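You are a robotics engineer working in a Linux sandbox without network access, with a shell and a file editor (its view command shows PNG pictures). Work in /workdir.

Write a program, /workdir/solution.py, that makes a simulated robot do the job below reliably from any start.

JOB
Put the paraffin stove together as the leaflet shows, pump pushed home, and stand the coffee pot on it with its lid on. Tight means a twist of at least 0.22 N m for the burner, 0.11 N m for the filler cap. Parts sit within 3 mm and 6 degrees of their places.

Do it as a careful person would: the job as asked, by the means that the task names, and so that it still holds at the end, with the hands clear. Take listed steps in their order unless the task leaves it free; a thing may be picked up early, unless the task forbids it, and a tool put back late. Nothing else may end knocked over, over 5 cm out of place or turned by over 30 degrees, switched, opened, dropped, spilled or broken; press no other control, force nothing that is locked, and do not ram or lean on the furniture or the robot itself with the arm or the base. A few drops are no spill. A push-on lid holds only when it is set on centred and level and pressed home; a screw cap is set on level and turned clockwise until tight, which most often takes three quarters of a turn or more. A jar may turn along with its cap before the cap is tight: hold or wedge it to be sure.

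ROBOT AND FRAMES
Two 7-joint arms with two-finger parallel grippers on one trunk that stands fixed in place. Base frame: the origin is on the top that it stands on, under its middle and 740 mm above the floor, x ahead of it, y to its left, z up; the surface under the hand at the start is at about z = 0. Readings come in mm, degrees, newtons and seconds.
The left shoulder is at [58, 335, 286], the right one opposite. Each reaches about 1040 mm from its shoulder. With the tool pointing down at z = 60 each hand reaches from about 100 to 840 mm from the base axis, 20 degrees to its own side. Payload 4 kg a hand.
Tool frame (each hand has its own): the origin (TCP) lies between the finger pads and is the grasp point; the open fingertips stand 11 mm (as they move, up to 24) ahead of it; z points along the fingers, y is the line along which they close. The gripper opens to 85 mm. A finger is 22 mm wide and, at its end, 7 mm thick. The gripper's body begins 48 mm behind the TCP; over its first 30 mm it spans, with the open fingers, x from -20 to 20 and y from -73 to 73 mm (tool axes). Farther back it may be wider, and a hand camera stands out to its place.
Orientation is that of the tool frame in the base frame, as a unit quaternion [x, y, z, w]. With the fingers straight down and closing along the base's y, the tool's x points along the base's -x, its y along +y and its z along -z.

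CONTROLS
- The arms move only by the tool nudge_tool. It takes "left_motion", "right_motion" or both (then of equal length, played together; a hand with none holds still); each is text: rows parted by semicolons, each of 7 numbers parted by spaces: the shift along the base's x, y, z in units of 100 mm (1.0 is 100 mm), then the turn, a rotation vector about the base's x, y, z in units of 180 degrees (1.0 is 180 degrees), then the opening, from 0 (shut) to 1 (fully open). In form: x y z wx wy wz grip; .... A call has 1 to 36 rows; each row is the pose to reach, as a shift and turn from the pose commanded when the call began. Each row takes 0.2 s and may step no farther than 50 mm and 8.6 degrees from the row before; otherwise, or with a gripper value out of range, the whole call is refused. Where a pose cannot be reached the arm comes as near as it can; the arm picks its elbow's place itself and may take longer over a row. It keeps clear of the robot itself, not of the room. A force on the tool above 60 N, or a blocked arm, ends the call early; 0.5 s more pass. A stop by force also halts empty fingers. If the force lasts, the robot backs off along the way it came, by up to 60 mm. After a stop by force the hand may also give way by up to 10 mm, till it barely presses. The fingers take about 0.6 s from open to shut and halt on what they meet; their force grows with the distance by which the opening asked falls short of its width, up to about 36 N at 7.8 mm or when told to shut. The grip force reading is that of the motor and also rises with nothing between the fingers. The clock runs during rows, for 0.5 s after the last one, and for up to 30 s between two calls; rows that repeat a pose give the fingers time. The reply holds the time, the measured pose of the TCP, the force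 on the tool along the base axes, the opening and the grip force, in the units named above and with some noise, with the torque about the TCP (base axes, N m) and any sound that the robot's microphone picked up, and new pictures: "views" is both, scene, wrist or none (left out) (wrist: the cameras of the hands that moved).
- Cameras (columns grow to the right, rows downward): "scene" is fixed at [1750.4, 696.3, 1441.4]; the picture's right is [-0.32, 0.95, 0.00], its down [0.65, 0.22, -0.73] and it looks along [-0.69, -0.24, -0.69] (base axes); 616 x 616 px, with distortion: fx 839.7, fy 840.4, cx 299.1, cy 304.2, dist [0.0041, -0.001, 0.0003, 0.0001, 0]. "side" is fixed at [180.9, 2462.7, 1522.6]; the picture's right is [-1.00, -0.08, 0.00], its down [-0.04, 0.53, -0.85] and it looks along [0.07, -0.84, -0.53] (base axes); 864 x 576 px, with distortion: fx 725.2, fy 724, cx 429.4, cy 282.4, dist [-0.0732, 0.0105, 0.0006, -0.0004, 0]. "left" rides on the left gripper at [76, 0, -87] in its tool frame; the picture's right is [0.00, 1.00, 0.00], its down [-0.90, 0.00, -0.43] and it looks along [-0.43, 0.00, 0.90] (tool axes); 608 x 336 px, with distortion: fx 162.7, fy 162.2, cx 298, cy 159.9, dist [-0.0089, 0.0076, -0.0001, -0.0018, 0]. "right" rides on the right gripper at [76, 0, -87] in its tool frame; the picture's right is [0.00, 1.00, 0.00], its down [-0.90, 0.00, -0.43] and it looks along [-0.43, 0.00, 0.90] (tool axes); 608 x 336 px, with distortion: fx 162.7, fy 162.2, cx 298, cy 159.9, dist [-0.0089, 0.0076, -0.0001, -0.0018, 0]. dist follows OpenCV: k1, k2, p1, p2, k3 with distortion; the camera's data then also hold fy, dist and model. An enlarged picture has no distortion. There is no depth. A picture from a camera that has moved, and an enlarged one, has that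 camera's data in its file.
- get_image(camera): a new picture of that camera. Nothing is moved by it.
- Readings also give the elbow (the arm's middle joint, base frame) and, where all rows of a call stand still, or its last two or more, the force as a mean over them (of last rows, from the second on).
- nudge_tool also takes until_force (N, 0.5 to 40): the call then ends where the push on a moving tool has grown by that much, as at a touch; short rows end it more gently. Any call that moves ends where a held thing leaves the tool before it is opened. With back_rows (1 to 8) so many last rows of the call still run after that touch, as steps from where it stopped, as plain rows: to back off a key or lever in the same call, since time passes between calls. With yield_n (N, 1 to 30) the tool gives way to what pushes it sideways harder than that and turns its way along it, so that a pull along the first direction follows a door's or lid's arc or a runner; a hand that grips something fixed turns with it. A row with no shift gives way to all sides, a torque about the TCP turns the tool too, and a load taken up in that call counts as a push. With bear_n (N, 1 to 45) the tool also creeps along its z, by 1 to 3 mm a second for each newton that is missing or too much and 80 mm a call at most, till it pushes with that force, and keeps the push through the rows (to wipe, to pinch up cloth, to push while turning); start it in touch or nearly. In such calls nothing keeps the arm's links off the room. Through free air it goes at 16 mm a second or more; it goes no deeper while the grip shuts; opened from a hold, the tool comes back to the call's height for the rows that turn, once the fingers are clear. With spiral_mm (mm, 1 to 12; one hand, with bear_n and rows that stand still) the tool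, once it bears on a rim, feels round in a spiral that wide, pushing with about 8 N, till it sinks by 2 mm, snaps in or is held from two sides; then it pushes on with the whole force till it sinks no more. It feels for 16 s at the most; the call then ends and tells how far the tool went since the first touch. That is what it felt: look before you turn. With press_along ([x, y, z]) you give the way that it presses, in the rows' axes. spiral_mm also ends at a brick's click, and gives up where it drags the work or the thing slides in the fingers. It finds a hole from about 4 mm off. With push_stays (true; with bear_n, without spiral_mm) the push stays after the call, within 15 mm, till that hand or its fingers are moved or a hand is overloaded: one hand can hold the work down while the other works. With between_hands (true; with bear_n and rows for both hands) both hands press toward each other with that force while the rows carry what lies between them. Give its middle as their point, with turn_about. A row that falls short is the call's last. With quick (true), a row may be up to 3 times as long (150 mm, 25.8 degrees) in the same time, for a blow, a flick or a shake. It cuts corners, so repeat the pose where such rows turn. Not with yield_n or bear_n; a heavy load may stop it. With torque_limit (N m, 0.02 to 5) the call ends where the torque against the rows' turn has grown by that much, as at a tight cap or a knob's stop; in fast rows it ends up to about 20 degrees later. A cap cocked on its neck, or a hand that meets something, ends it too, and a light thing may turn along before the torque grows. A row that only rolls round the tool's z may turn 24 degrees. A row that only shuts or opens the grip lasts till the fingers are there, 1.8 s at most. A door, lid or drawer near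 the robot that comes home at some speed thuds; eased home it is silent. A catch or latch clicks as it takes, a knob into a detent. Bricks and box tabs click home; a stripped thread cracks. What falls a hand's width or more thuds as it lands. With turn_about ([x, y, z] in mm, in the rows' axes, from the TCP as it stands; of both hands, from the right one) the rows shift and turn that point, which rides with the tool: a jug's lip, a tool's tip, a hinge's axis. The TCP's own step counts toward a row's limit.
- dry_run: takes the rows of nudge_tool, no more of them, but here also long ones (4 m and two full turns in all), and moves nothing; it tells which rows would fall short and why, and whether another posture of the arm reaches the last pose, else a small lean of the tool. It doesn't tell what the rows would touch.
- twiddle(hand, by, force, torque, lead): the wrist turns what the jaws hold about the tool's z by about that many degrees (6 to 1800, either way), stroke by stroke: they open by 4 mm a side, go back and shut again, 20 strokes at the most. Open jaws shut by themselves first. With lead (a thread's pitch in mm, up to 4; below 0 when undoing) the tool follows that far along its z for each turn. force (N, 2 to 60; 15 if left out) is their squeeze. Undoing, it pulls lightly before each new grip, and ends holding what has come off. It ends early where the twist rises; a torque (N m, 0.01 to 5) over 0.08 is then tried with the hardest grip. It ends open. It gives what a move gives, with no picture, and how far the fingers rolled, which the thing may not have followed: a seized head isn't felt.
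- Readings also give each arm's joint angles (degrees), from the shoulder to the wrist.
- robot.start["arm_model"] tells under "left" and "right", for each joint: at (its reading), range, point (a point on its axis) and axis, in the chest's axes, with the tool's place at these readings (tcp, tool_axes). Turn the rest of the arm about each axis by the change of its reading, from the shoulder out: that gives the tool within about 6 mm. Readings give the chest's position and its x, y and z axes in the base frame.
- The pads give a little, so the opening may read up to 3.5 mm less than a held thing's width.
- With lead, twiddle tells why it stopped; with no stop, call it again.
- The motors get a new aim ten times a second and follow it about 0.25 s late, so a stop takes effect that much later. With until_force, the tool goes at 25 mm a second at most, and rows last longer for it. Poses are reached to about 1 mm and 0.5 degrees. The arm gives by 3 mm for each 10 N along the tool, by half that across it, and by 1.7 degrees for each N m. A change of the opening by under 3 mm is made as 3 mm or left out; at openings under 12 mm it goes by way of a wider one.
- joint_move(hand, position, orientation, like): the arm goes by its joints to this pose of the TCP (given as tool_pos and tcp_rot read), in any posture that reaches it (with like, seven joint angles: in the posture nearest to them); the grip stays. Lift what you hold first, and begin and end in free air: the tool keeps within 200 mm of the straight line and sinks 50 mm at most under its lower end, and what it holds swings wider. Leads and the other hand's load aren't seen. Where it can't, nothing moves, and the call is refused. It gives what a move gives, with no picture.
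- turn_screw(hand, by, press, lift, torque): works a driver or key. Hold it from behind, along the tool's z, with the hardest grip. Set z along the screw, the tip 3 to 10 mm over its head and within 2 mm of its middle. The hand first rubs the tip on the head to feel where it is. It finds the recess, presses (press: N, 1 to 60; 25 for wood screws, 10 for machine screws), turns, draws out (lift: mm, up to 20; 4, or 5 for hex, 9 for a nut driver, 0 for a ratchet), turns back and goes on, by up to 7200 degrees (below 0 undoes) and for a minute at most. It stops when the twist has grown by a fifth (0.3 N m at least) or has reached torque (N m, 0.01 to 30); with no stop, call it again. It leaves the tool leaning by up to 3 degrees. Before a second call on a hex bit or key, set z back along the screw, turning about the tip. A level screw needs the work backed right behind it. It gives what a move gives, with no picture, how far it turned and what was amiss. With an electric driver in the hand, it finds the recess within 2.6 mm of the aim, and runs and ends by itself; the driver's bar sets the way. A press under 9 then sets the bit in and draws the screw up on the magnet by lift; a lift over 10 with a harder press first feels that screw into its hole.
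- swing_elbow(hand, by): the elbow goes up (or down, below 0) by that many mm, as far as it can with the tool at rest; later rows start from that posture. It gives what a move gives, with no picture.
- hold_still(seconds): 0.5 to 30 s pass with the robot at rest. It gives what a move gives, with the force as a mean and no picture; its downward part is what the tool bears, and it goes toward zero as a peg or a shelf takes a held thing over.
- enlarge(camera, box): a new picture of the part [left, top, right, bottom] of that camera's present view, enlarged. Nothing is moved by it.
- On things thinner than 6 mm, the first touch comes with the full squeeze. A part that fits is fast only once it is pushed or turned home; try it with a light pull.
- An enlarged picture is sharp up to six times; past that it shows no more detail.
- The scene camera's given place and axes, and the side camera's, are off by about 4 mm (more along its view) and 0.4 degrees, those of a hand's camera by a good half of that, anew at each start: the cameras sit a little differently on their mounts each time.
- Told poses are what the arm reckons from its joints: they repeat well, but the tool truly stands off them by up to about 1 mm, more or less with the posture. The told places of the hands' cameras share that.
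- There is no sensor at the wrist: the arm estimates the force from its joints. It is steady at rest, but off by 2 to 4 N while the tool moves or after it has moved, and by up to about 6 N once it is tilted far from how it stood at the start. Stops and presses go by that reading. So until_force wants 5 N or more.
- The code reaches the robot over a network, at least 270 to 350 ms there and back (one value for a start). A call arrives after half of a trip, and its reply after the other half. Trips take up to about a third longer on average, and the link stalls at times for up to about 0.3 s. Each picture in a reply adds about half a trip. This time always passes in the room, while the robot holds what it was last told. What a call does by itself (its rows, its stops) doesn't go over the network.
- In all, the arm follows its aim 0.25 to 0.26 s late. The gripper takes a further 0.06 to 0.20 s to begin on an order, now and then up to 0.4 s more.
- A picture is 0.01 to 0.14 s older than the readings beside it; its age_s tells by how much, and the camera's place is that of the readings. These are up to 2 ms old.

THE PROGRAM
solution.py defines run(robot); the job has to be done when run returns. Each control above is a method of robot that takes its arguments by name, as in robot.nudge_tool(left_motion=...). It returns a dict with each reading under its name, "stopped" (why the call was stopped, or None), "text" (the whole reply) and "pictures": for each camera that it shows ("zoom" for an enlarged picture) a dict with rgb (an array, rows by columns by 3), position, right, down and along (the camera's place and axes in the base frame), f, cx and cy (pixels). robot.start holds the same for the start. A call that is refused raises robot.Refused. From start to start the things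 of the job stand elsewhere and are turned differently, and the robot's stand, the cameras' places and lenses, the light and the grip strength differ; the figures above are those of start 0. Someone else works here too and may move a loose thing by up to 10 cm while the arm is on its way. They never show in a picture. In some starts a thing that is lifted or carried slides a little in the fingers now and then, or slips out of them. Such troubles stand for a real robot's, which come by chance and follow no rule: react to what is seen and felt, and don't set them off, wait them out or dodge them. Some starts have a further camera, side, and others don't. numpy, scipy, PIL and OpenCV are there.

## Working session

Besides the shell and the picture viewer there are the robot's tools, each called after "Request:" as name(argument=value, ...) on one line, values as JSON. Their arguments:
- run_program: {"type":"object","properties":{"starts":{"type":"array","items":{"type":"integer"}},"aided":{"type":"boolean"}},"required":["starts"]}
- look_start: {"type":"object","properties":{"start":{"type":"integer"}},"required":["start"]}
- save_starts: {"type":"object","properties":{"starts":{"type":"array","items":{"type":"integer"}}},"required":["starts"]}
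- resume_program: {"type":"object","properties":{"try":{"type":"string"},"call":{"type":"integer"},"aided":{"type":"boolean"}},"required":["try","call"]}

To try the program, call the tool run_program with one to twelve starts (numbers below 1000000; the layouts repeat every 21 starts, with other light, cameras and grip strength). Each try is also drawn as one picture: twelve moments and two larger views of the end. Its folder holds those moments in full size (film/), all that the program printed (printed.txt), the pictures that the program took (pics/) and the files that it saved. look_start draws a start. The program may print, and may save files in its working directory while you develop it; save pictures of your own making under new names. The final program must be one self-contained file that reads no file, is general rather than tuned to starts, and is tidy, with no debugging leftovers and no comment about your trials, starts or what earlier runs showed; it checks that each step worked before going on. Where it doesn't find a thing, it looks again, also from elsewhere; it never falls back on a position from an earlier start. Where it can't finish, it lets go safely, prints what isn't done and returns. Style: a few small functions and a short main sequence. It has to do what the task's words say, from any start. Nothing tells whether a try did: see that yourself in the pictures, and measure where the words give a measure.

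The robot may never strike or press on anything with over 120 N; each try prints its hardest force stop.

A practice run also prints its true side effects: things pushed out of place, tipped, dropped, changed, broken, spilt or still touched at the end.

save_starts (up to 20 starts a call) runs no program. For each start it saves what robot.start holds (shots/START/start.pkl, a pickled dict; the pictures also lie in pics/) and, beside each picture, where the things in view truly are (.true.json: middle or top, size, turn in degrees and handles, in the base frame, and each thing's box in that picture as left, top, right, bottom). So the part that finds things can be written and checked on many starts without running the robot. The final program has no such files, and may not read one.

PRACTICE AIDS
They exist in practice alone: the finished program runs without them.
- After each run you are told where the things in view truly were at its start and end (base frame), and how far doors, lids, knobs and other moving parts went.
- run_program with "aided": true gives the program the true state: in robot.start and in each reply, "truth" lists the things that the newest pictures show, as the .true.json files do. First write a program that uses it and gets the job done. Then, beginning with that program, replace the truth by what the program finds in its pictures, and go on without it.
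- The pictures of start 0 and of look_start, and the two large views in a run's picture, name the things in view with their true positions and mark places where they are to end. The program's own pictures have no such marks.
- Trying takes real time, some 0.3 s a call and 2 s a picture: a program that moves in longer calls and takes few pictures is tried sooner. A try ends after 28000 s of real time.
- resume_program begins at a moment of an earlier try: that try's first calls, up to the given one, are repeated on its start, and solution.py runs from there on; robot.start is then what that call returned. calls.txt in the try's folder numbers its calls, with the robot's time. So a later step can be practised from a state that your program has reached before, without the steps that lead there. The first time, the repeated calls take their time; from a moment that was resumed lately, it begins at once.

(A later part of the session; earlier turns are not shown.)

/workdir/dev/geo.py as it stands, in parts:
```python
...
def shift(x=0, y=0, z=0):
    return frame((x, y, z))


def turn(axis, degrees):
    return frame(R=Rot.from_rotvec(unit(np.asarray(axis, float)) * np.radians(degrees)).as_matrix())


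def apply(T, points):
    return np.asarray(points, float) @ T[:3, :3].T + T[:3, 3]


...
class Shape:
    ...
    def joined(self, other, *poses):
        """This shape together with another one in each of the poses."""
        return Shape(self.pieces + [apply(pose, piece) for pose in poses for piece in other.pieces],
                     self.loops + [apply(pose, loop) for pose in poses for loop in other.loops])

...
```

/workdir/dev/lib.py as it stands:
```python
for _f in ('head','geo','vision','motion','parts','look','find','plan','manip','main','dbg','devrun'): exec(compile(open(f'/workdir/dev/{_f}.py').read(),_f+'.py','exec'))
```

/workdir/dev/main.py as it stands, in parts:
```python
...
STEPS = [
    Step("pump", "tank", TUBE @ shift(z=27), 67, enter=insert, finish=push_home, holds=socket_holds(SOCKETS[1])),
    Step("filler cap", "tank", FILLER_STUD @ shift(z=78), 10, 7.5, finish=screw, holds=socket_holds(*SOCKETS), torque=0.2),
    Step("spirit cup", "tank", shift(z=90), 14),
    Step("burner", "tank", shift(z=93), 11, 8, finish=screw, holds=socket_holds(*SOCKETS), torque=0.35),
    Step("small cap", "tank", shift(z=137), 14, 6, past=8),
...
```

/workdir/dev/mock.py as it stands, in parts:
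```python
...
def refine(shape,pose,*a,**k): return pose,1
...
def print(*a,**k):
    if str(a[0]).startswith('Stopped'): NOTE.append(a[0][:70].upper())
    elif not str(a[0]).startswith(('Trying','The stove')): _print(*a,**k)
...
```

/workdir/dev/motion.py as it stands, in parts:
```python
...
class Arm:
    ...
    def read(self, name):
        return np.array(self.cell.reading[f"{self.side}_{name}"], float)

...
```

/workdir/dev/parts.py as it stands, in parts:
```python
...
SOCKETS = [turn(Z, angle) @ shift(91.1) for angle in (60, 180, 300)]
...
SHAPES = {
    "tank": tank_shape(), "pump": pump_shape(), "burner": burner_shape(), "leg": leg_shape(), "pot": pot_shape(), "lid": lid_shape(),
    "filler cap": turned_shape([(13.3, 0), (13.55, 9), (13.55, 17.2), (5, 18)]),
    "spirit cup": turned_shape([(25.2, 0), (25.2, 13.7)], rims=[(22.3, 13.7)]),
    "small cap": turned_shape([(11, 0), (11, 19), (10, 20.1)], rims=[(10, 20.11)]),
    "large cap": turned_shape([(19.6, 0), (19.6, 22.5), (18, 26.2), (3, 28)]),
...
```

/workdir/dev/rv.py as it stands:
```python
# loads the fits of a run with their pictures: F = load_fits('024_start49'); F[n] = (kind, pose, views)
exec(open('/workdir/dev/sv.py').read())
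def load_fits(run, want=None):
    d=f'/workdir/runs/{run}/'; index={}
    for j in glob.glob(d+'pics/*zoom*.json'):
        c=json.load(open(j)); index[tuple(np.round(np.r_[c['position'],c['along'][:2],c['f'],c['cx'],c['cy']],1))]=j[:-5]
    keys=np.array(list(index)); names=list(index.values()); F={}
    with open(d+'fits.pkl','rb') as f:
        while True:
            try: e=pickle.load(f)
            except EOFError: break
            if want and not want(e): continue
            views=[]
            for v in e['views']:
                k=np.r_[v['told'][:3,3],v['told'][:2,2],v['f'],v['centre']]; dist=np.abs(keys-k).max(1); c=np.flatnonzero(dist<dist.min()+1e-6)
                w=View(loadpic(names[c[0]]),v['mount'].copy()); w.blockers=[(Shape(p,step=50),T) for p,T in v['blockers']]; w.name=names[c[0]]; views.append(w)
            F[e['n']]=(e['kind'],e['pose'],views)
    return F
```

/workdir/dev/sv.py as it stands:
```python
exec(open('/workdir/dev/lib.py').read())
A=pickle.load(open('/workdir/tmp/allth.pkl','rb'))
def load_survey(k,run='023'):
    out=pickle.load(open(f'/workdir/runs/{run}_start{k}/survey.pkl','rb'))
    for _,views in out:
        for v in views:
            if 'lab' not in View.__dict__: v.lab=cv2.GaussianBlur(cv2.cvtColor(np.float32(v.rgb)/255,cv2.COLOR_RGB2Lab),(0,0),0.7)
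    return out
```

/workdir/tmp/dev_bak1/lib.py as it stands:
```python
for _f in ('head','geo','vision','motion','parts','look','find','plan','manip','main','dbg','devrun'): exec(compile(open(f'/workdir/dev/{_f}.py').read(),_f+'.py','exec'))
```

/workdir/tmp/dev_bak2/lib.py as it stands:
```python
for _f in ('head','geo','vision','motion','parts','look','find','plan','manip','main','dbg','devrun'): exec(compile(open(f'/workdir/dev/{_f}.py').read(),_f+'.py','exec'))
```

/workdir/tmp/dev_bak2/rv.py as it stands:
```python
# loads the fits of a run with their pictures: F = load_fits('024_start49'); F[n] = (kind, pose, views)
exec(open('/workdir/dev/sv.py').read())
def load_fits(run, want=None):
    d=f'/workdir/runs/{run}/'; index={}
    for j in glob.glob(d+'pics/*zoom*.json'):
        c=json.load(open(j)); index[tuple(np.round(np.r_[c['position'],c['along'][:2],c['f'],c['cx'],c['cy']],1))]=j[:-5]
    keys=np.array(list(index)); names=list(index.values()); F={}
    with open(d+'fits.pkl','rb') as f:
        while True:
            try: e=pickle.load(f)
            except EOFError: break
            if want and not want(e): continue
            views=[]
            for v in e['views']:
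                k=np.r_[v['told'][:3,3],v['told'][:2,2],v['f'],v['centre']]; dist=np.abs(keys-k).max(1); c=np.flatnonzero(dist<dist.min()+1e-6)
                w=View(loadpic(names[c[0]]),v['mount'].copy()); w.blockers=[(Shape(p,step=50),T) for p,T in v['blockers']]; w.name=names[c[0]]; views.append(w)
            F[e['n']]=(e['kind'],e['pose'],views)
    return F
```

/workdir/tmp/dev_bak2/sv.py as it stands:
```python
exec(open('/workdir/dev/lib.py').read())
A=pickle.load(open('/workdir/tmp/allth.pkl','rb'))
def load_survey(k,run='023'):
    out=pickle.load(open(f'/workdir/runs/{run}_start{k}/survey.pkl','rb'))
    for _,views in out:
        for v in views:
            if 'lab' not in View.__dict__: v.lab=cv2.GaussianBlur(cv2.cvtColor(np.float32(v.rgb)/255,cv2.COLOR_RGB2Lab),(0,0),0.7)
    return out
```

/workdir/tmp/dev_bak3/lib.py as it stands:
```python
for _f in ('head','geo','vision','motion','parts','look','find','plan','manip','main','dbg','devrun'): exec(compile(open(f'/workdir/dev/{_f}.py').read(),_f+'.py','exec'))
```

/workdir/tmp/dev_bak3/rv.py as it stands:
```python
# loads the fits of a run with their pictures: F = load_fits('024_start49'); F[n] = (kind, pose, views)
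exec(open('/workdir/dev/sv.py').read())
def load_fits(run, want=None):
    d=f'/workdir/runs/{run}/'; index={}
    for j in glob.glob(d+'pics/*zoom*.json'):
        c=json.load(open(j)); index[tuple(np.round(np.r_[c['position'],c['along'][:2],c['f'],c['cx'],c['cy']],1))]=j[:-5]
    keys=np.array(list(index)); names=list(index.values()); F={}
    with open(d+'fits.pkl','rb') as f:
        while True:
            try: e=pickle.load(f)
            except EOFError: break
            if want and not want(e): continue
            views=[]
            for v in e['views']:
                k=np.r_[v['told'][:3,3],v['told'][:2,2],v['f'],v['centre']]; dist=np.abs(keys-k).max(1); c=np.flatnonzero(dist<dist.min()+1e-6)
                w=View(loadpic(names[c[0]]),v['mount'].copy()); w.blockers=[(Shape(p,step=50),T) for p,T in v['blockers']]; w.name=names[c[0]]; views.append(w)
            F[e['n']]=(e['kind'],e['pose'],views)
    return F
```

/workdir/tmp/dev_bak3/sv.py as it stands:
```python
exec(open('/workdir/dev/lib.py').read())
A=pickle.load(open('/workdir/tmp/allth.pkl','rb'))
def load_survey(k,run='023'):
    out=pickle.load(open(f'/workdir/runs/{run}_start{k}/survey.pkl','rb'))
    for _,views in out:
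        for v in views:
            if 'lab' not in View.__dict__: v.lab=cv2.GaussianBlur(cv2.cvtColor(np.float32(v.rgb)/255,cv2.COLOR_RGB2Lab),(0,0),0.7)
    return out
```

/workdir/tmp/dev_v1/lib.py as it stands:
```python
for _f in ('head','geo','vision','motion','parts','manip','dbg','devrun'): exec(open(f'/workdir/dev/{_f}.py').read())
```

View /workdir/tmp/m.png

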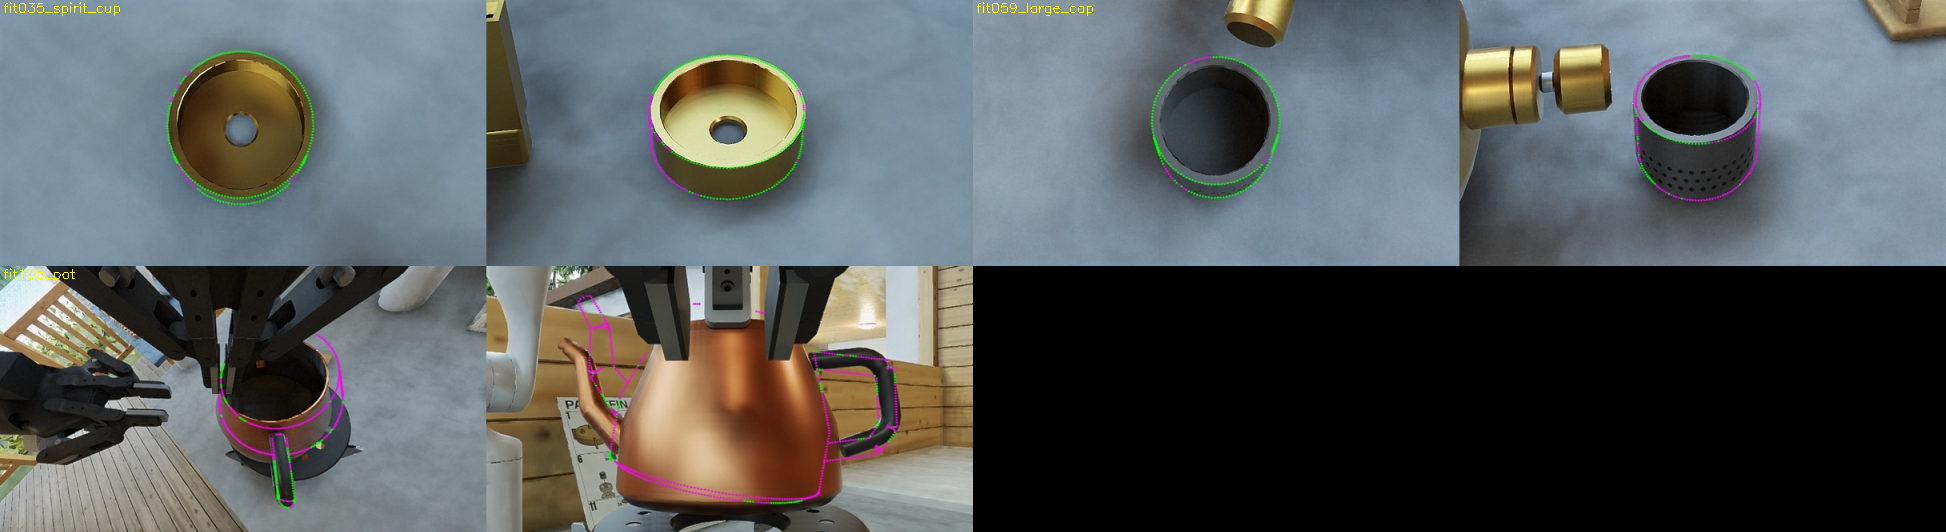

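```bash
cd /workdir
cat tmp/w.py | head -30; ls runs/026_start71/pics | wc -l; python3 tmp/w.py 026_start71 409,215,7 590 640
```

```text
import sys
exec(open('/workdir/dev/lib.py').read())
run,pt=sys.argv[1],np.array(sys.argv[2].split(','),float); lo,hi=int(sys.argv[3]),int(sys.argv[4])
ims=[]
for f in sorted(glob.glob(f'/workdir/runs/{run}/pics/*_zoom.json')):
    n=int(os.path.basename(f).split('_')[0])
    if not lo<=n<=hi: continue
    v=View(loadpic(f[:-5]),np.eye(4)); p=v.project(pt[None])[0]; d=apply(inv(v.pose),pt)[2]
    if v.within(p,0) and d>0:
        r=int(90*v.f/d); M=np.float32([[1,0,r-p[0]],[0,1,r-p[1]]]); im=cv2.resize(cv2.warpAffine(v.rgb[:,:,::-1],M,(2*r,2*r)),(260,260),interpolation=cv2.INTER_CUBIC)
        cv2.putText(im,f'{n} {v.f/d:.2f}',(3,14),0,.5,(0,255,255)); ims.append(im)
sheet(ims,'/workdir/tmp/m.png',1600)
592
```

View /workdir/tmp/m.png

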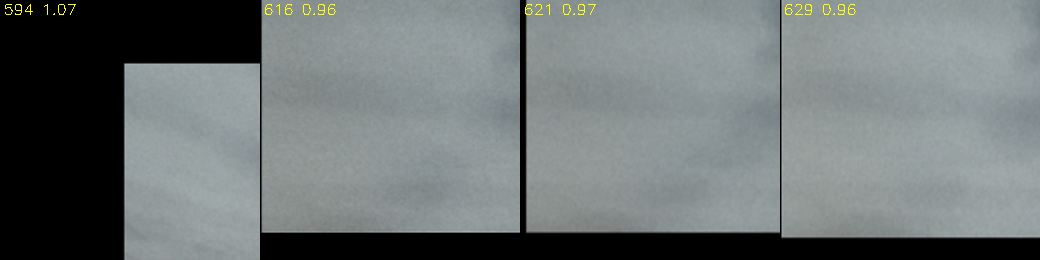

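```bash
cd /workdir && ls runs/026_start71/pics | sed -n '1,3p;585,592p'; tail -3 runs/026_start71/calls.txt | cut -c1-200; ls runs/026_start71/film; python3 tmp/w.py 026_start71 409,215,7 560 800; python3 -c "
import cv2,numpy as np
a=cv2.imread('/workdir/tmp/m.png'); f=cv2.imread('/workdir/runs/026_start71/film.png'); print(a.shape,f.shape)
f=f[-f.shape[0]*4//10:]; k=1600/f.shape[1]; f=cv2.resize(f,None,fx=k,fy=k); M=np.zeros((a.shape[0]+f.shape[0],1600,3),np.uint8); M[:a.shape[0],:a.shape[1]]=a; M[a.shape[0]:]=f; cv2.imwrite('/workdir/tmp/m.png',M)"
```

```text
000_left.json
000_left.png
000_right.json
772_zoom.json
772_zoom.png
774_zoom.json
774_zoom.png
776_zoom.json
776_zoom.png
778_zoom.json
778_zoom.png
727 1751.5 s nudge_tool
728 1753.3 s nudge_tool
729 1760.8 s joint_move
00_0s.png
01_40s.png
02_126s.png
03_187s.png
04_279s.png
05_388s.png
06_625s.png
07_861s.png
08_1072s.png
09_1262s.png
10_1576s.png
11_1761s.png
(1300, 1560, 3) (1000, 1280, 3)
```

View /workdir/tmp/m.png

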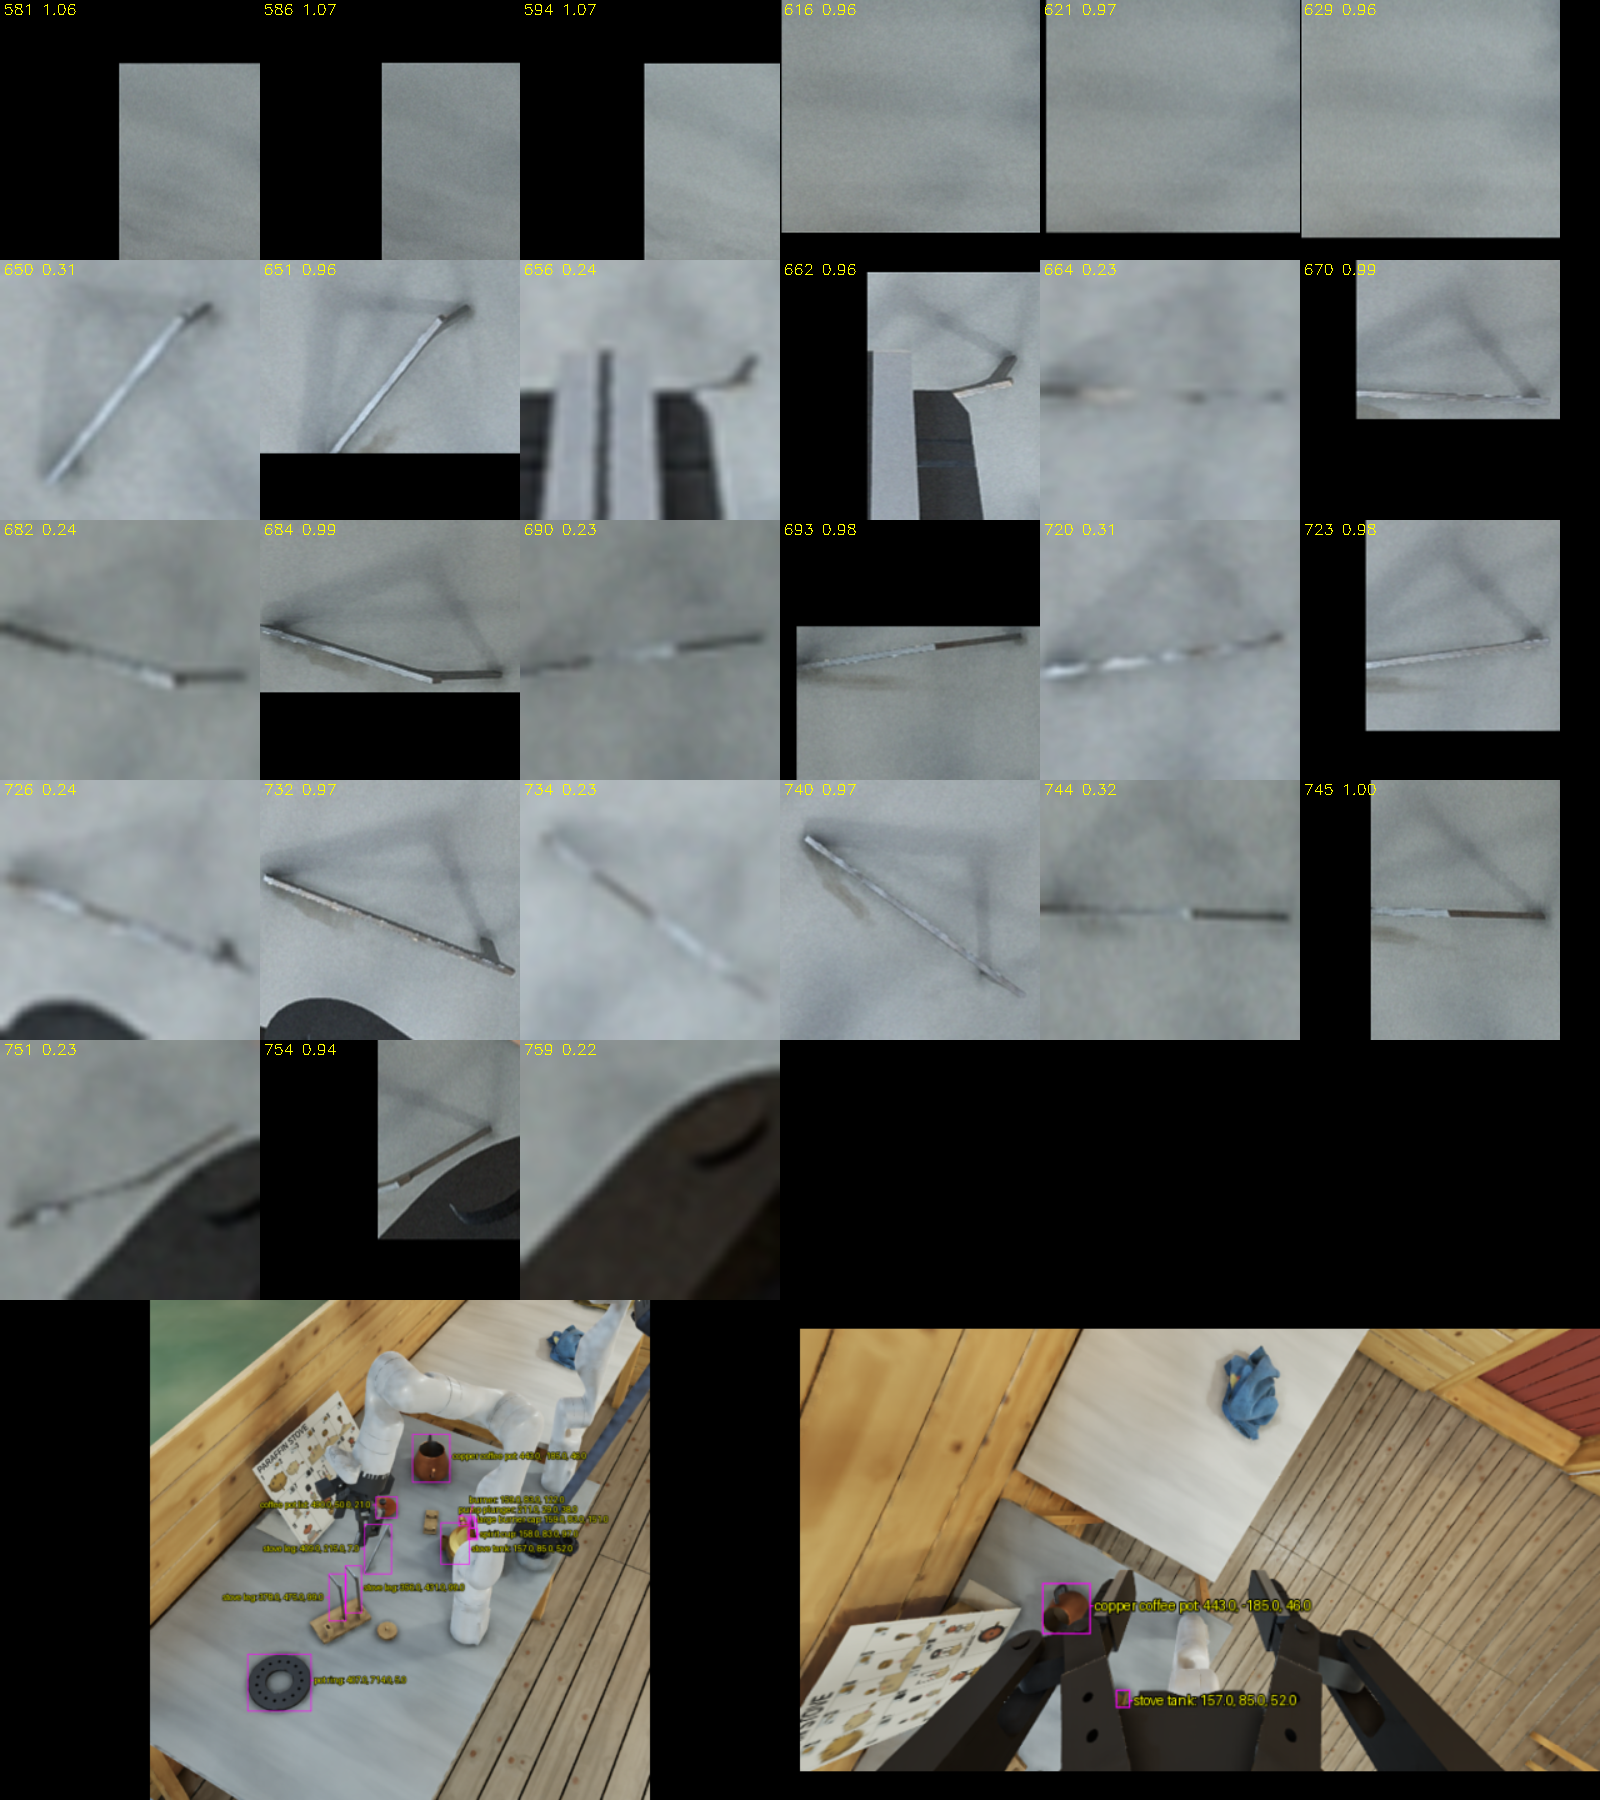

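```bash
cd /workdir
grep -n "joint_move" runs/026_start55/log.txt | tail -22 | sed -E 's/F=.*w=/w=/' | cut -c1-150; echo; grep -h "== \|located \(ring\|pot\|leg\)\|lowered" runs/026_start70/log.txt | tail -34 | sed -E 's/ypr//g; s/ moved .*//; s/  +/ /g' | cut -c1-120; grep "located tank" runs/026_start70/log.txt | tail -9 | cut -c1-80
```

```text
422:#321 t=890.4 joint_move  L p=[414.8, -20.7, 230.2] w=30.4 g=0.1 q=[70, 25, -2, 115, 71, 52, 30] 
423:#322 t=893.7 joint_move  L p=[410.8, 247.2, 395.4] w=30.4 g=0.1 q=[39, -4, 4, 100, 27, 75, 13] 
424:#323 t=896.9 joint_move  L p=[230.9, 242.9, 566.5] w=30.4 g=0.0 q=[-2, -31, 0, 85, -17, 99, -4] 
425:#324 t=899.1 joint_move  L p=[387.2, 330.3, 594.8] w=30.4 g=0.0 q=[-3, -5, -2, 60, -1, 105, 1] 
427:#326 t=901.5 joint_move  R p=[554.5, -7.6, 180.5] w=85.2 g=0.0 q=[32, 44, -2, 64, 2, 72, 38] 
428:#327 t=905.4 joint_move  R p=[618.1, 49.6, 134.9] w=85.2 g=0.1 q=[30, 41, -1, 91, -21, 17, 28] 
429:#328 t=909.1 joint_move  R p=[658.1, -161.3, 160.5] w=85.2 g=0.1 q=[30, 38, 2, 118, -47, -36, 21] 
430:#329 t=910.9 joint_move  R p=[658.0, -160.8, 70.8] w=85.2 g=0.0 q=[29, 51, 0, 118, -38, -46, 8] 
441:#338 t=925.7 joint_move  R p=[716.7, -165.5, 230.8] w=47.6 g=38.6 q=[26, 33, 2, 105, -68, -24, 48] 
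442:#339 joint_move REFUSED it found no way there; nothing moved
446:#341 t=930.2 joint_move  R p=[714.0, -157.2, 257.2] w=47.6 g=38.6 q=[25, 30, 1, 103, -78, -21, 59] 
447:#342 joint_move REFUSED it found no way there; nothing moved
451:#344 t=934.8 joint_move  R p=[712.7, -154.5, 286.1] w=47.6 g=38.7 q=[25, 27, 1, 101, -92, -20, 73] 
452:#345 joint_move REFUSED it found no way there; nothing moved
456:#347 joint_move REFUSED it found no way there; nothing moved
460:#349 joint_move REFUSED it found no way there; nothing moved
464:#351 joint_move REFUSED it found no way there; nothing moved
467:#353 t=951.8 joint_move  R p=[744.3, -203.1, 249.6] w=47.6 g=39.5 q=[20, 35, -6, 98, -82, -34, 63] 
468:#354 t=955.4 joint_move  R p=[715.3, -164.9, 91.8] w=47.6 g=39.3 q=[25, 50, 1, 109, -38, -38, 11] 
476:#361 t=969.9 joint_move  R p=[744.4, -338.7, 220.3] w=67.6 g=0.0 q=[-2, 32, -1, 98, -27, 4, 6] 
477:#362 t=973.5 joint_move  R p=[586.7, -580.7, 424.3] w=67.6 g=0.1 q=[-31, 14, 0, 79, -13, 54, 2] 
478:#363 t=977.1 joint_move  R p=[223.1, -613.0, 594.7] w=67.6 g=0.0 q=[-56, -5, 4, 60, 0, 105, 0] 

 located leg 0.66 [432.68 277.06 18.26] [-148.21 -3. -0.09]
 located leg 0.64 [431.58 276.41 18.67] [-148.4 -3.44 -0.07]
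 located leg 0.54 [290.99 39.38 95.97] [178.68 0.37 -0.15]
 located leg 0.50 [289.35 38.81 64.81] [178.22 0.06 -0.01]
 lowered -0.17
 located leg 0.64 [289.28 38.61 19.4 ] [178.39 -0.29 -0.02]
== leg off 0.6 mm 0.3 deg [ 0.17 -0.3 -0.25] [ 0.13 -0.29 -0.02]
 located leg 0.67 [457.63 234.34 18.38] [-148.46 -3.25 -0.01]
 located leg 0.68 [456.99 233.96 18.51] [-148.3 -3.79 -0.03]
 located leg 0.51 [423.79 -42.82 96.87] [-61.51 0.82 -0.04]
 located leg 0.53 [422.97 -44.13 65.11] [-61.51 0.04 0.08]
 lowered -0.27
 located leg 0.65 [422.4 -45.18 20.21] [-61.52 -1.13 -0.04]
== leg off 1.3 mm 1.1 deg [ 0.54 -0.07 -0.13] [-0. -1.14 -0.03]
 located ring 0.73 [343.77 559.77 -0.31] [-89.89 0. -0. ]
 located ring 0.73 [343.98 559.95 -0. ] [-89.89 0. -0. ]
 located ring 0.55 [379.5 36.94 223.06] [-31.86 0.27 0.53]
 located ring 0.52 [378.55 38.29 192.8 ] [-31.26 0.5 -0.29]
 located ring 0.53 [380. 36.15 191.53] [-31.53 -0.05 -0.32]
 lowered 0.11
 located ring 0.71 [381.14 34.36 175.93] [-2.14 0.23 0.25]
== ring off 1.8 mm 0.3 deg [ 1.22 -1.23 0.19] [-0.41 0.23 0.25]
 located pot 0.59 [ 451.83 -338.23 0.14] [103.75 -0. 0. ]
 located pot 0.55 [ 451.65 -337.59 0.22] [103.71 -0. 0. ]
 located pot 0.49 [379.93 37.67 227.57] [-0.96 -0.33 0.2 ]
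 located pot 0.46 [380.49 36.62 195.9 ] [-1.53 -0.13 0.02]
 lowered 0.44
 located pot 0.48 [380.66 35.62 187.52] [-0.91 -0.39 -0.08]
== pot off 1.9 mm 0.7 deg [-0.42 0.23 1.69] [ 0.52 -0.39 -0.08]
 located pot 0.38 [380.28 34.01 186.56] [-0.81 0. 0. ]
 located pot 0.42 [380.08 34.27 186.24] [-0.9 0. 0. ]
 lowered -0.69
 located pot 0.43 [379.77 32.82 186.36] [-1.07 0. 0. ]
== lid off 1.3 mm 0.1 deg [ 0.81 0.75 -0.69] [-0.5 0.06 0.11]
   located tank 0.57 [378.89  35.45   0.29] ypr [-1.55  0.    0.  ] moved [-0.13
   located tank 0.53 [378.76  35.41   0.34] ypr [-1.52  0.    0.  ] moved [-0.13
   located tank 0.56 [380.02  35.38  -0.25] ypr [-1.56  0.    0.  ] moved [ 1.27
   located tank 0.57 [379.86  35.56  -0.31] ypr [-1.57  0.    0.  ] moved [-0.17
   located tank 0.58 [379.92  35.47  -0.27] ypr [-1.58  0.    0.  ] moved [ 0.06
   located tank 0.55 [379.95  35.63  -0.27] ypr [-1.73  0.    0.  ] moved [0.02 
   located tank 0.51 [380.38  36.    -0.08] ypr [-1.65  0.    0.  ] moved [0.42 
   located tank 0.50 [380.57  36.12   0.03] ypr [-1.67  0.    0.  ] moved [0.18 
   located tank 0.49 [381.07  35.39  -0.16] ypr [-1.43  0.    0.  ] moved [ 0.52
```

```bash
cd /workdir && cat > tmp/sway.py <<'EOF'
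import sys
exec(open('/workdir/dev/rv.py').read())
run=sys.argv[1]
F=load_fits(run,lambda e:e['kind'] in('tank','ring','pot','lid') and e['n']>60)
core=SHAPES['tank'].joined(SHAPES['pump'],STEPS[0].seat).joined(SHAPES['filler cap'],STEPS[1].seat).joined(SHAPES['spirit cup'],STEPS[2].seat)
first_ring=[n for n in F if F[n][0]=='ring'][0]
for n,(kind,pose,views) in F.items():
    if kind=='tank': T=pose; tv=views; continue
    if n<first_ring or len(views)<2: continue
    allv=[copy(v) for v in views]
    # same two cameras: wide and near pictures
    vs=[copy(v) for v in tv]
    top=[(SHAPES[kind],pose)]
    if kind in('pot','lid'): top.append((SHAPES['ring'],T@shift(z=176)))
    if kind=='lid': top.append((SHAPES['pot'],T@shift(z=186)))
    for v in vs: v.blockers=v.blockers+top+[(core,T)]
    out=[]
    for s in SOCKETS:
        p,sc=refine(SHAPES['leg'],T@s@shift(z=20),vs,(1,1,.5,1.5,1.5,2),4)
        d=apply(inv(T@s)@p,[0,0,156])-[0,0,176]; f=(inv(T@s)@p)[:2,3]
        out.append(f'top r{d[0]:+.1f} t{d[1]:+.1f} foot {f[0]:+.1f} {f[1]:+.1f} ({sc:.2f})')
    print(n,kind,(inv(T)@pose)[:3,3].round(1),' | '.join(out))
EOF
python3 tmp/sway.py 026_start70 & python3 tmp/sway.py 026_start85 > tmp/o.txt; wait; echo; cat tmp/o.txt; grep -n "######\|nudge_tool" runs/026_start70/log.txt | sed -n '/# ring/,$p' | sed -E 's/T=\[[^]]*\] //' | cut -c1-150 | grep -v "w=85\|w=24.0 g=0.0 $" | tail -42
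```

```text
93 ring [ -0.6   1.6 223.3] top r+0.7 t+0.7 foot +0.6 +0.3 (0.62) | top r-0.4 t-0.2 foot +1.0 -4.3 (0.55) | top r-1.3 t-0.0 foot +0.3 +0.2 (0.67)
95 ring [ -1.4   2.7 193.1] top r+6.6 t+6.8 foot +0.7 +0.5 (0.71) | top r-0.3 t-0.4 foot +1.1 -3.7 (0.63) | top r-1.1 t+0.1 foot +0.0 -0.3 (0.70)
97 ring [  0.1   0.7 191.8] top r+6.7 t+6.9 foot +0.7 +0.5 (0.70) | top r-0.4 t-0.4 foot +0.6 -3.2 (0.63) | top r-1.5 t+0.2 foot +0.2 -0.3 (0.70)
99 ring [  1.2  -1.2 176.2] top r-0.8 t-0.0 foot +0.1 -0.3 (0.69) | top r-0.1 t-0.5 foot +0.7 -2.7 (0.61) | top r-0.5 t-0.3 foot +0.4 +1.1 (0.62)
103 pot [ -0.5   1.7 227.6] top r-0.5 t+0.0 foot +0.5 +3.1 (0.50) | top r-1.7 t-0.4 foot +1.3 -0.7 (0.68) | top r-2.5 t+0.3 foot -0.9 -2.1 (0.55)
105 pot [ -0.1   0.5 195.9] top r-0.4 t-0.1 foot -0.3 +0.9 (0.38) | top r-0.8 t-2.0 foot +1.2 -0.8 (0.69) | top r-2.1 t-0.2 foot -0.4 -2.9 (0.64)
107 pot [ -0.4   0.2 187.7] top r-0.4 t-0.1 foot +0.5 +3.0 (0.44) | top r-0.9 t-1.0 foot +2.2 -1.0 (0.69) | top r-2.2 t-0.4 foot +0.4 -3.5 (0.63)
110 pot [ -0.8  -1.4 186.7] top r-0.4 t-0.1 foot +0.5 +3.0 (0.44) | top r-0.9 t-1.0 foot +2.2 -1.0 (0.69) | top r-2.2 t-0.4 foot +0.4 -3.5 (0.63)
111 lid [  1.1   0.5 319.4] top r-0.4 t-0.1 foot +0.5 +3.0 (0.44) | top r-0.9 t-1.0 foot +2.2 -1.0 (0.69) | top r-2.2 t-0.4 foot +0.4 -3.5 (0.63)
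112 pot [ -1.   -1.1 186.4] top r-0.4 t-0.1 foot +0.5 +3.0 (0.44) | top r-0.9 t-1.0 foot +2.2 -1.0 (0.69) | top r-2.2 t-0.4 foot +0.4 -3.5 (0.63)
113 lid [ -1.3  -0.9 285. ] top r-0.4 t-0.1 foot +0.5 +3.0 (0.44) | top r-0.9 t-1.0 foot +2.2 -1.0 (0.69) | top r-2.2 t-0.4 foot +0.4 -3.5 (0.63)
114 pot [ -1.2  -2.6 186.5] top r-0.4 t-0.1 foot +0.5 +3.0 (0.44) | top r-0.9 t-1.0 foot +2.2 -1.0 (0.69) | top r-2.2 t-0.4 foot +0.4 -3.5 (0.63)
115 lid [ -0.4  -1.8 266.8] top r-0.4 t-0.1 foot +0.5 +3.0 (0.44) | top r-0.9 t-1.0 foot +2.2 -1.0 (0.69) | top r-2.2 t-0.4 foot +0.4 -3.5 (0.63)

98 ring [ -1.6   1.7 223.8] top r-1.0 t-0.1 foot +0.2 -0.0 (0.64) | top r-2.3 t-0.1 foot -0.3 -0.9 (0.67) | top r-2.6 t+0.7 foot -0.0 +0.1 (0.70)
100 ring [ -0.    0.2 191.7] top r-0.9 t+0.1 foot +0.5 +0.2 (0.70) | top r+2.5 t-3.1 foot -0.3 -1.2 (0.66) | top r-1.9 t+1.0 foot +0.0 +0.1 (0.70)
102 ring [  0.4   0.  176.3] top r-0.5 t-0.0 foot +0.2 +0.2 (0.66) | top r-1.8 t-0.4 foot -0.4 -1.3 (0.64) | top r-3.4 t+0.3 foot -0.3 +0.1 (0.61)
105 pot [  94.9 -457.1   -0.1] top r-0.6 t-0.0 foot +0.2 +0.2 (0.66) | top r-1.9 t-0.4 foot -0.3 -1.2 (0.64) | top r-3.5 t+0.3 foot -0.3 +0.1 (0.61)
109 pot [ -1.4   1.  228.6] top r-1.2 t-0.1 foot -0.0 +0.3 (0.56) | top r-1.5 t-0.5 foot +0.9 +0.0 (0.71) | top r-1.4 t+0.3 foot -0.5 -0.9 (0.29)
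111 pot [ -0.5  -0.  196.2] top r-1.7 t-0.1 foot +0.5 +0.9 (0.57) | top r-1.4 t-0.2 foot +1.0 +0.0 (0.68) | top r+0.4 t+4.4 foot -0.6 -2.9 (0.39)
113 pot [ -0.4   0.5 187.3] top r-2.9 t-1.2 foot -0.9 -1.1 (0.55) | top r-1.0 t-1.5 foot +1.7 +0.5 (0.62) | top r-2.8 t+0.5 foot -0.6 -1.5 (0.57)
116 pot [ -0.9  -0.1 186.4] top r-2.9 t-1.2 foot -0.9 -1.1 (0.55) | top r-1.0 t-1.5 foot +1.6 +0.5 (0.60) | top r-2.8 t+0.5 foot -0.6 -1.5 (0.57)
117 lid [  0.8  -0.  317.8] top r-2.9 t-1.2 foot -0.9 -1.1 (0.55) | top r-1.0 t-0.3 foot +1.6 +0.0 (0.64) | top r-2.8 t+0.5 foot -0.6 -1.5 (0.57)
118 pot [ -1.   -0.3 186.5] top r-2.9 t-1.2 foot -0.9 -1.1 (0.55) | top r-1.0 t-1.5 foot +1.6 +0.5 (0.61) | top r-2.8 t+0.5 foot -0.6 -1.5 (0.57)
119 lid [ -1.2  -0.2 285.6] top r-2.9 t-1.2 foot -0.9 -1.1 (0.55) | top r-1.0 t-0.3 foot +1.6 +0.0 (0.64) | top r-2.8 t+0.5 foot -0.6 -1.5 (0.57)
120 pot [ -0.2  -0.4 186.5] top r-2.9 t-1.2 foot -0.9 -1.1 (0.55) | top r-1.0 t-1.5 foot +1.6 +0.4 (0.60) | top r-2.8 t+0.5 foot -0.6 -1.5 (0.57)
121 lid [ -0.8  -0.  267.1] top r-2.9 t-1.2 foot -0.9 -1.1 (0.55) | top r-1.1 t-1.1 foot +1.7 +0.2 (0.63) | top r-2.8 t+0.5 foot -0.6 -1.5 (0.57)
808:###### ring
819:#629 t=1618.7 nudge_tool  L p=[372.8, 609.8, 92.7] F=[1.6, 1.0, 0.5] w=66.3 g=0.2 
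820:#630 t=1619.6 nudge_tool  L p=[371.9, 609.6, 64.2] F=[0.1, -0.4, 0.1] w=66.3 g=0.2 
823:#632 t=1621.3 nudge_tool  L p=[371.9, 609.6, 64.5] F=[0.1, 0.4, 0.2] w=66.3 g=0.0 
824:#633 t=1623.9 nudge_tool {'until_force': 12} L p=[372.5, 609.6, 23.1] F=[1.0, -0.8, 0.7] w=66.3 g=0.1 
825:#634 t=1625.8 nudge_tool  L p=[372.4, 609.3, 23.4] F=[0.3, 0.9, -0.1] w=46.8 g=28.8 
826:#635 t=1628.1 nudge_tool  L p=[372.5, 610.0, 83.4] F=[0.0, -0.2, -2.2] w=46.8 g=28.6 
838:#645 t=1658.3 nudge_tool  L p=[352.2, 84.7, 215.8] F=[0.6, -0.4, -1.3] w=46.8 g=28.7 
845:#650 t=1665.0 nudge_tool  L p=[353.5, 82.6, 214.5] F=[0.1, 1.2, -3.3] w=46.8 g=28.3 
852:#655 t=1673.3 nudge_tool  L p=[353.5, 82.0, 211.0] F=[0.1, 1.9, -2.1] w=46.8 g=28.4 
853:#656 t=1675.5 nudge_tool {'until_force': 9} L p=[353.1, 82.4, 199.0] F=[0.8, 1.2, -0.4] w=46.8 g=28.9 
855:#657 t=1676.7 nudge_tool  L p=[353.1, 82.5, 199.0] F=[0.9, 0.9, 0.6] w=67.3 g=0.0 
856:#658 t=1678.5 nudge_tool  L p=[352.5, 82.7, 268.5] F=[0.8, 0.8, -1.8] w=67.3 g=0.0 
864:###### pot
868:#665 t=1696.4 nudge_tool  R p=[448.2, -85.5, 285.2] F=[1.3, -0.8, -0.4] w=84.9 g=0.0 
872:#668 t=1708.1 nudge_tool  R p=[440.2, -350.9, 151.5] F=[0.9, 1.0, 0.0] w=23.6 g=0.0 
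873:#669 t=1709.1 nudge_tool  R p=[431.5, -357.2, 125.5] F=[0.6, 0.9, 0.7] w=23.6 g=0.0 
876:#671 t=1710.8 nudge_tool  R p=[431.7, -356.9, 125.8] F=[0.7, 0.7, 0.6] w=23.6 g=0.1 
877:#672 t=1713.4 nudge_tool {'until_force': 12} R p=[421.8, -366.3, 85.7] F=[0.4, 2.4, 0.2] w=23.6 g=0.0 
878:#673 t=1714.9 nudge_tool  R p=[422.0, -366.3, 85.8] F=[0.6, 1.7, 0.3] w=4.0 g=26.1 
879:#674 t=1717.1 nudge_tool  R p=[421.5, -366.5, 146.2] F=[1.6, -0.1, -3.7] w=4.0 g=26.1 
891:#684 t=1745.6 nudge_tool  R p=[361.1, 70.9, 281.4] F=[1.7, -1.6, -4.5] w=4.0 g=25.9 
898:#689 t=1754.0 nudge_tool  R p=[361.0, 69.9, 277.0] F=[1.3, -2.4, -3.6] w=4.0 g=25.7 
899:#690 t=1755.7 nudge_tool {'until_force': 9} R p=[361.6, 70.1, 272.0] F=[0.9, -2.4, -1.4] w=4.0 g=25.6 
901:#691 t=1756.9 nudge_tool  R p=[361.6, 70.5, 271.1] F=[1.4, -1.6, 0.8] w=23.9 g=0.1 
902:#692 t=1758.7 nudge_tool  R p=[373.4, 49.2, 337.4] F=[1.5, -0.9, -0.7] w=23.9 g=0.0 
910:###### lid
921:#705 t=1790.9 nudge_tool  L p=[490.2, -141.7, 120.3] F=[-0.6, 0.7, -0.5] w=42.5 g=0.1 
922:#706 t=1792.1 nudge_tool  L p=[487.1, -142.2, 92.6] F=[0.4, 0.8, -0.2] w=42.5 g=0.0 
925:#708 t=1793.9 nudge_tool  L p=[487.3, -142.0, 92.4] F=[0.5, 0.6, 0.2] w=42.5 g=0.0 
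926:#709 t=1796.6 nudge_tool {'until_force': 12} L p=[487.7, -142.1, 50.0] F=[1.4, 1.5, 0.3] w=42.5 g=0.1 
927:#710 t=1798.1 nudge_tool  L p=[487.8, -142.1, 50.3] F=[1.3, 1.5, 0.6] w=22.0 g=29.1 
928:#711 t=1800.2 nudge_tool  L p=[487.9, -142.1, 110.8] F=[0.5, 1.6, -1.3] w=22.0 g=28.9 
939:#720 t=1816.9 nudge_tool  L p=[380.0, 34.5, 335.7] F=[0.2, 1.3, -0.3] w=22.0 g=29.1 
946:#725 t=1821.4 nudge_tool  L p=[380.2, 33.6, 332.1] F=[1.1, 1.6, -1.3] w=22.0 g=29.1 
947:#726 t=1824.5 nudge_tool {'until_force': 9} L p=[380.7, 33.2, 317.4] F=[1.2, 0.2, 0.0] w=22.0 g=28.2 stopped in row 10 (left hand): the force on t
949:#727 t=1826.1 nudge_tool  L p=[380.5, 33.0, 317.3] F=[0.8, 1.6, 7.5] w=22.0 g=28.5 
951:#728 t=1827.7 nudge_tool  L p=[380.5, 33.1, 317.2] F=[0.7, 1.5, 15.2] w=22.0 g=28.7 
953:#729 t=1829.3 nudge_tool  L p=[380.6, 33.0, 316.9] F=[1.0, 2.2, 19.6] w=22.0 g=28.9 
955:#730 t=1830.3 nudge_tool  L p=[378.6, 34.2, 317.5] F=[0.5, 0.3, -2.2] w=22.0 g=28.7 
956:#731 t=1831.8 nudge_tool  L p=[379.2, 34.1, 317.6] F=[0.0, 1.9, -0.9] w=41.5 g=0.1 
957:#732 t=1833.5 nudge_tool  L p=[379.0, 33.2, 388.4] F=[0.1, 1.2, -0.2] w=41.5 g=0.0 
```

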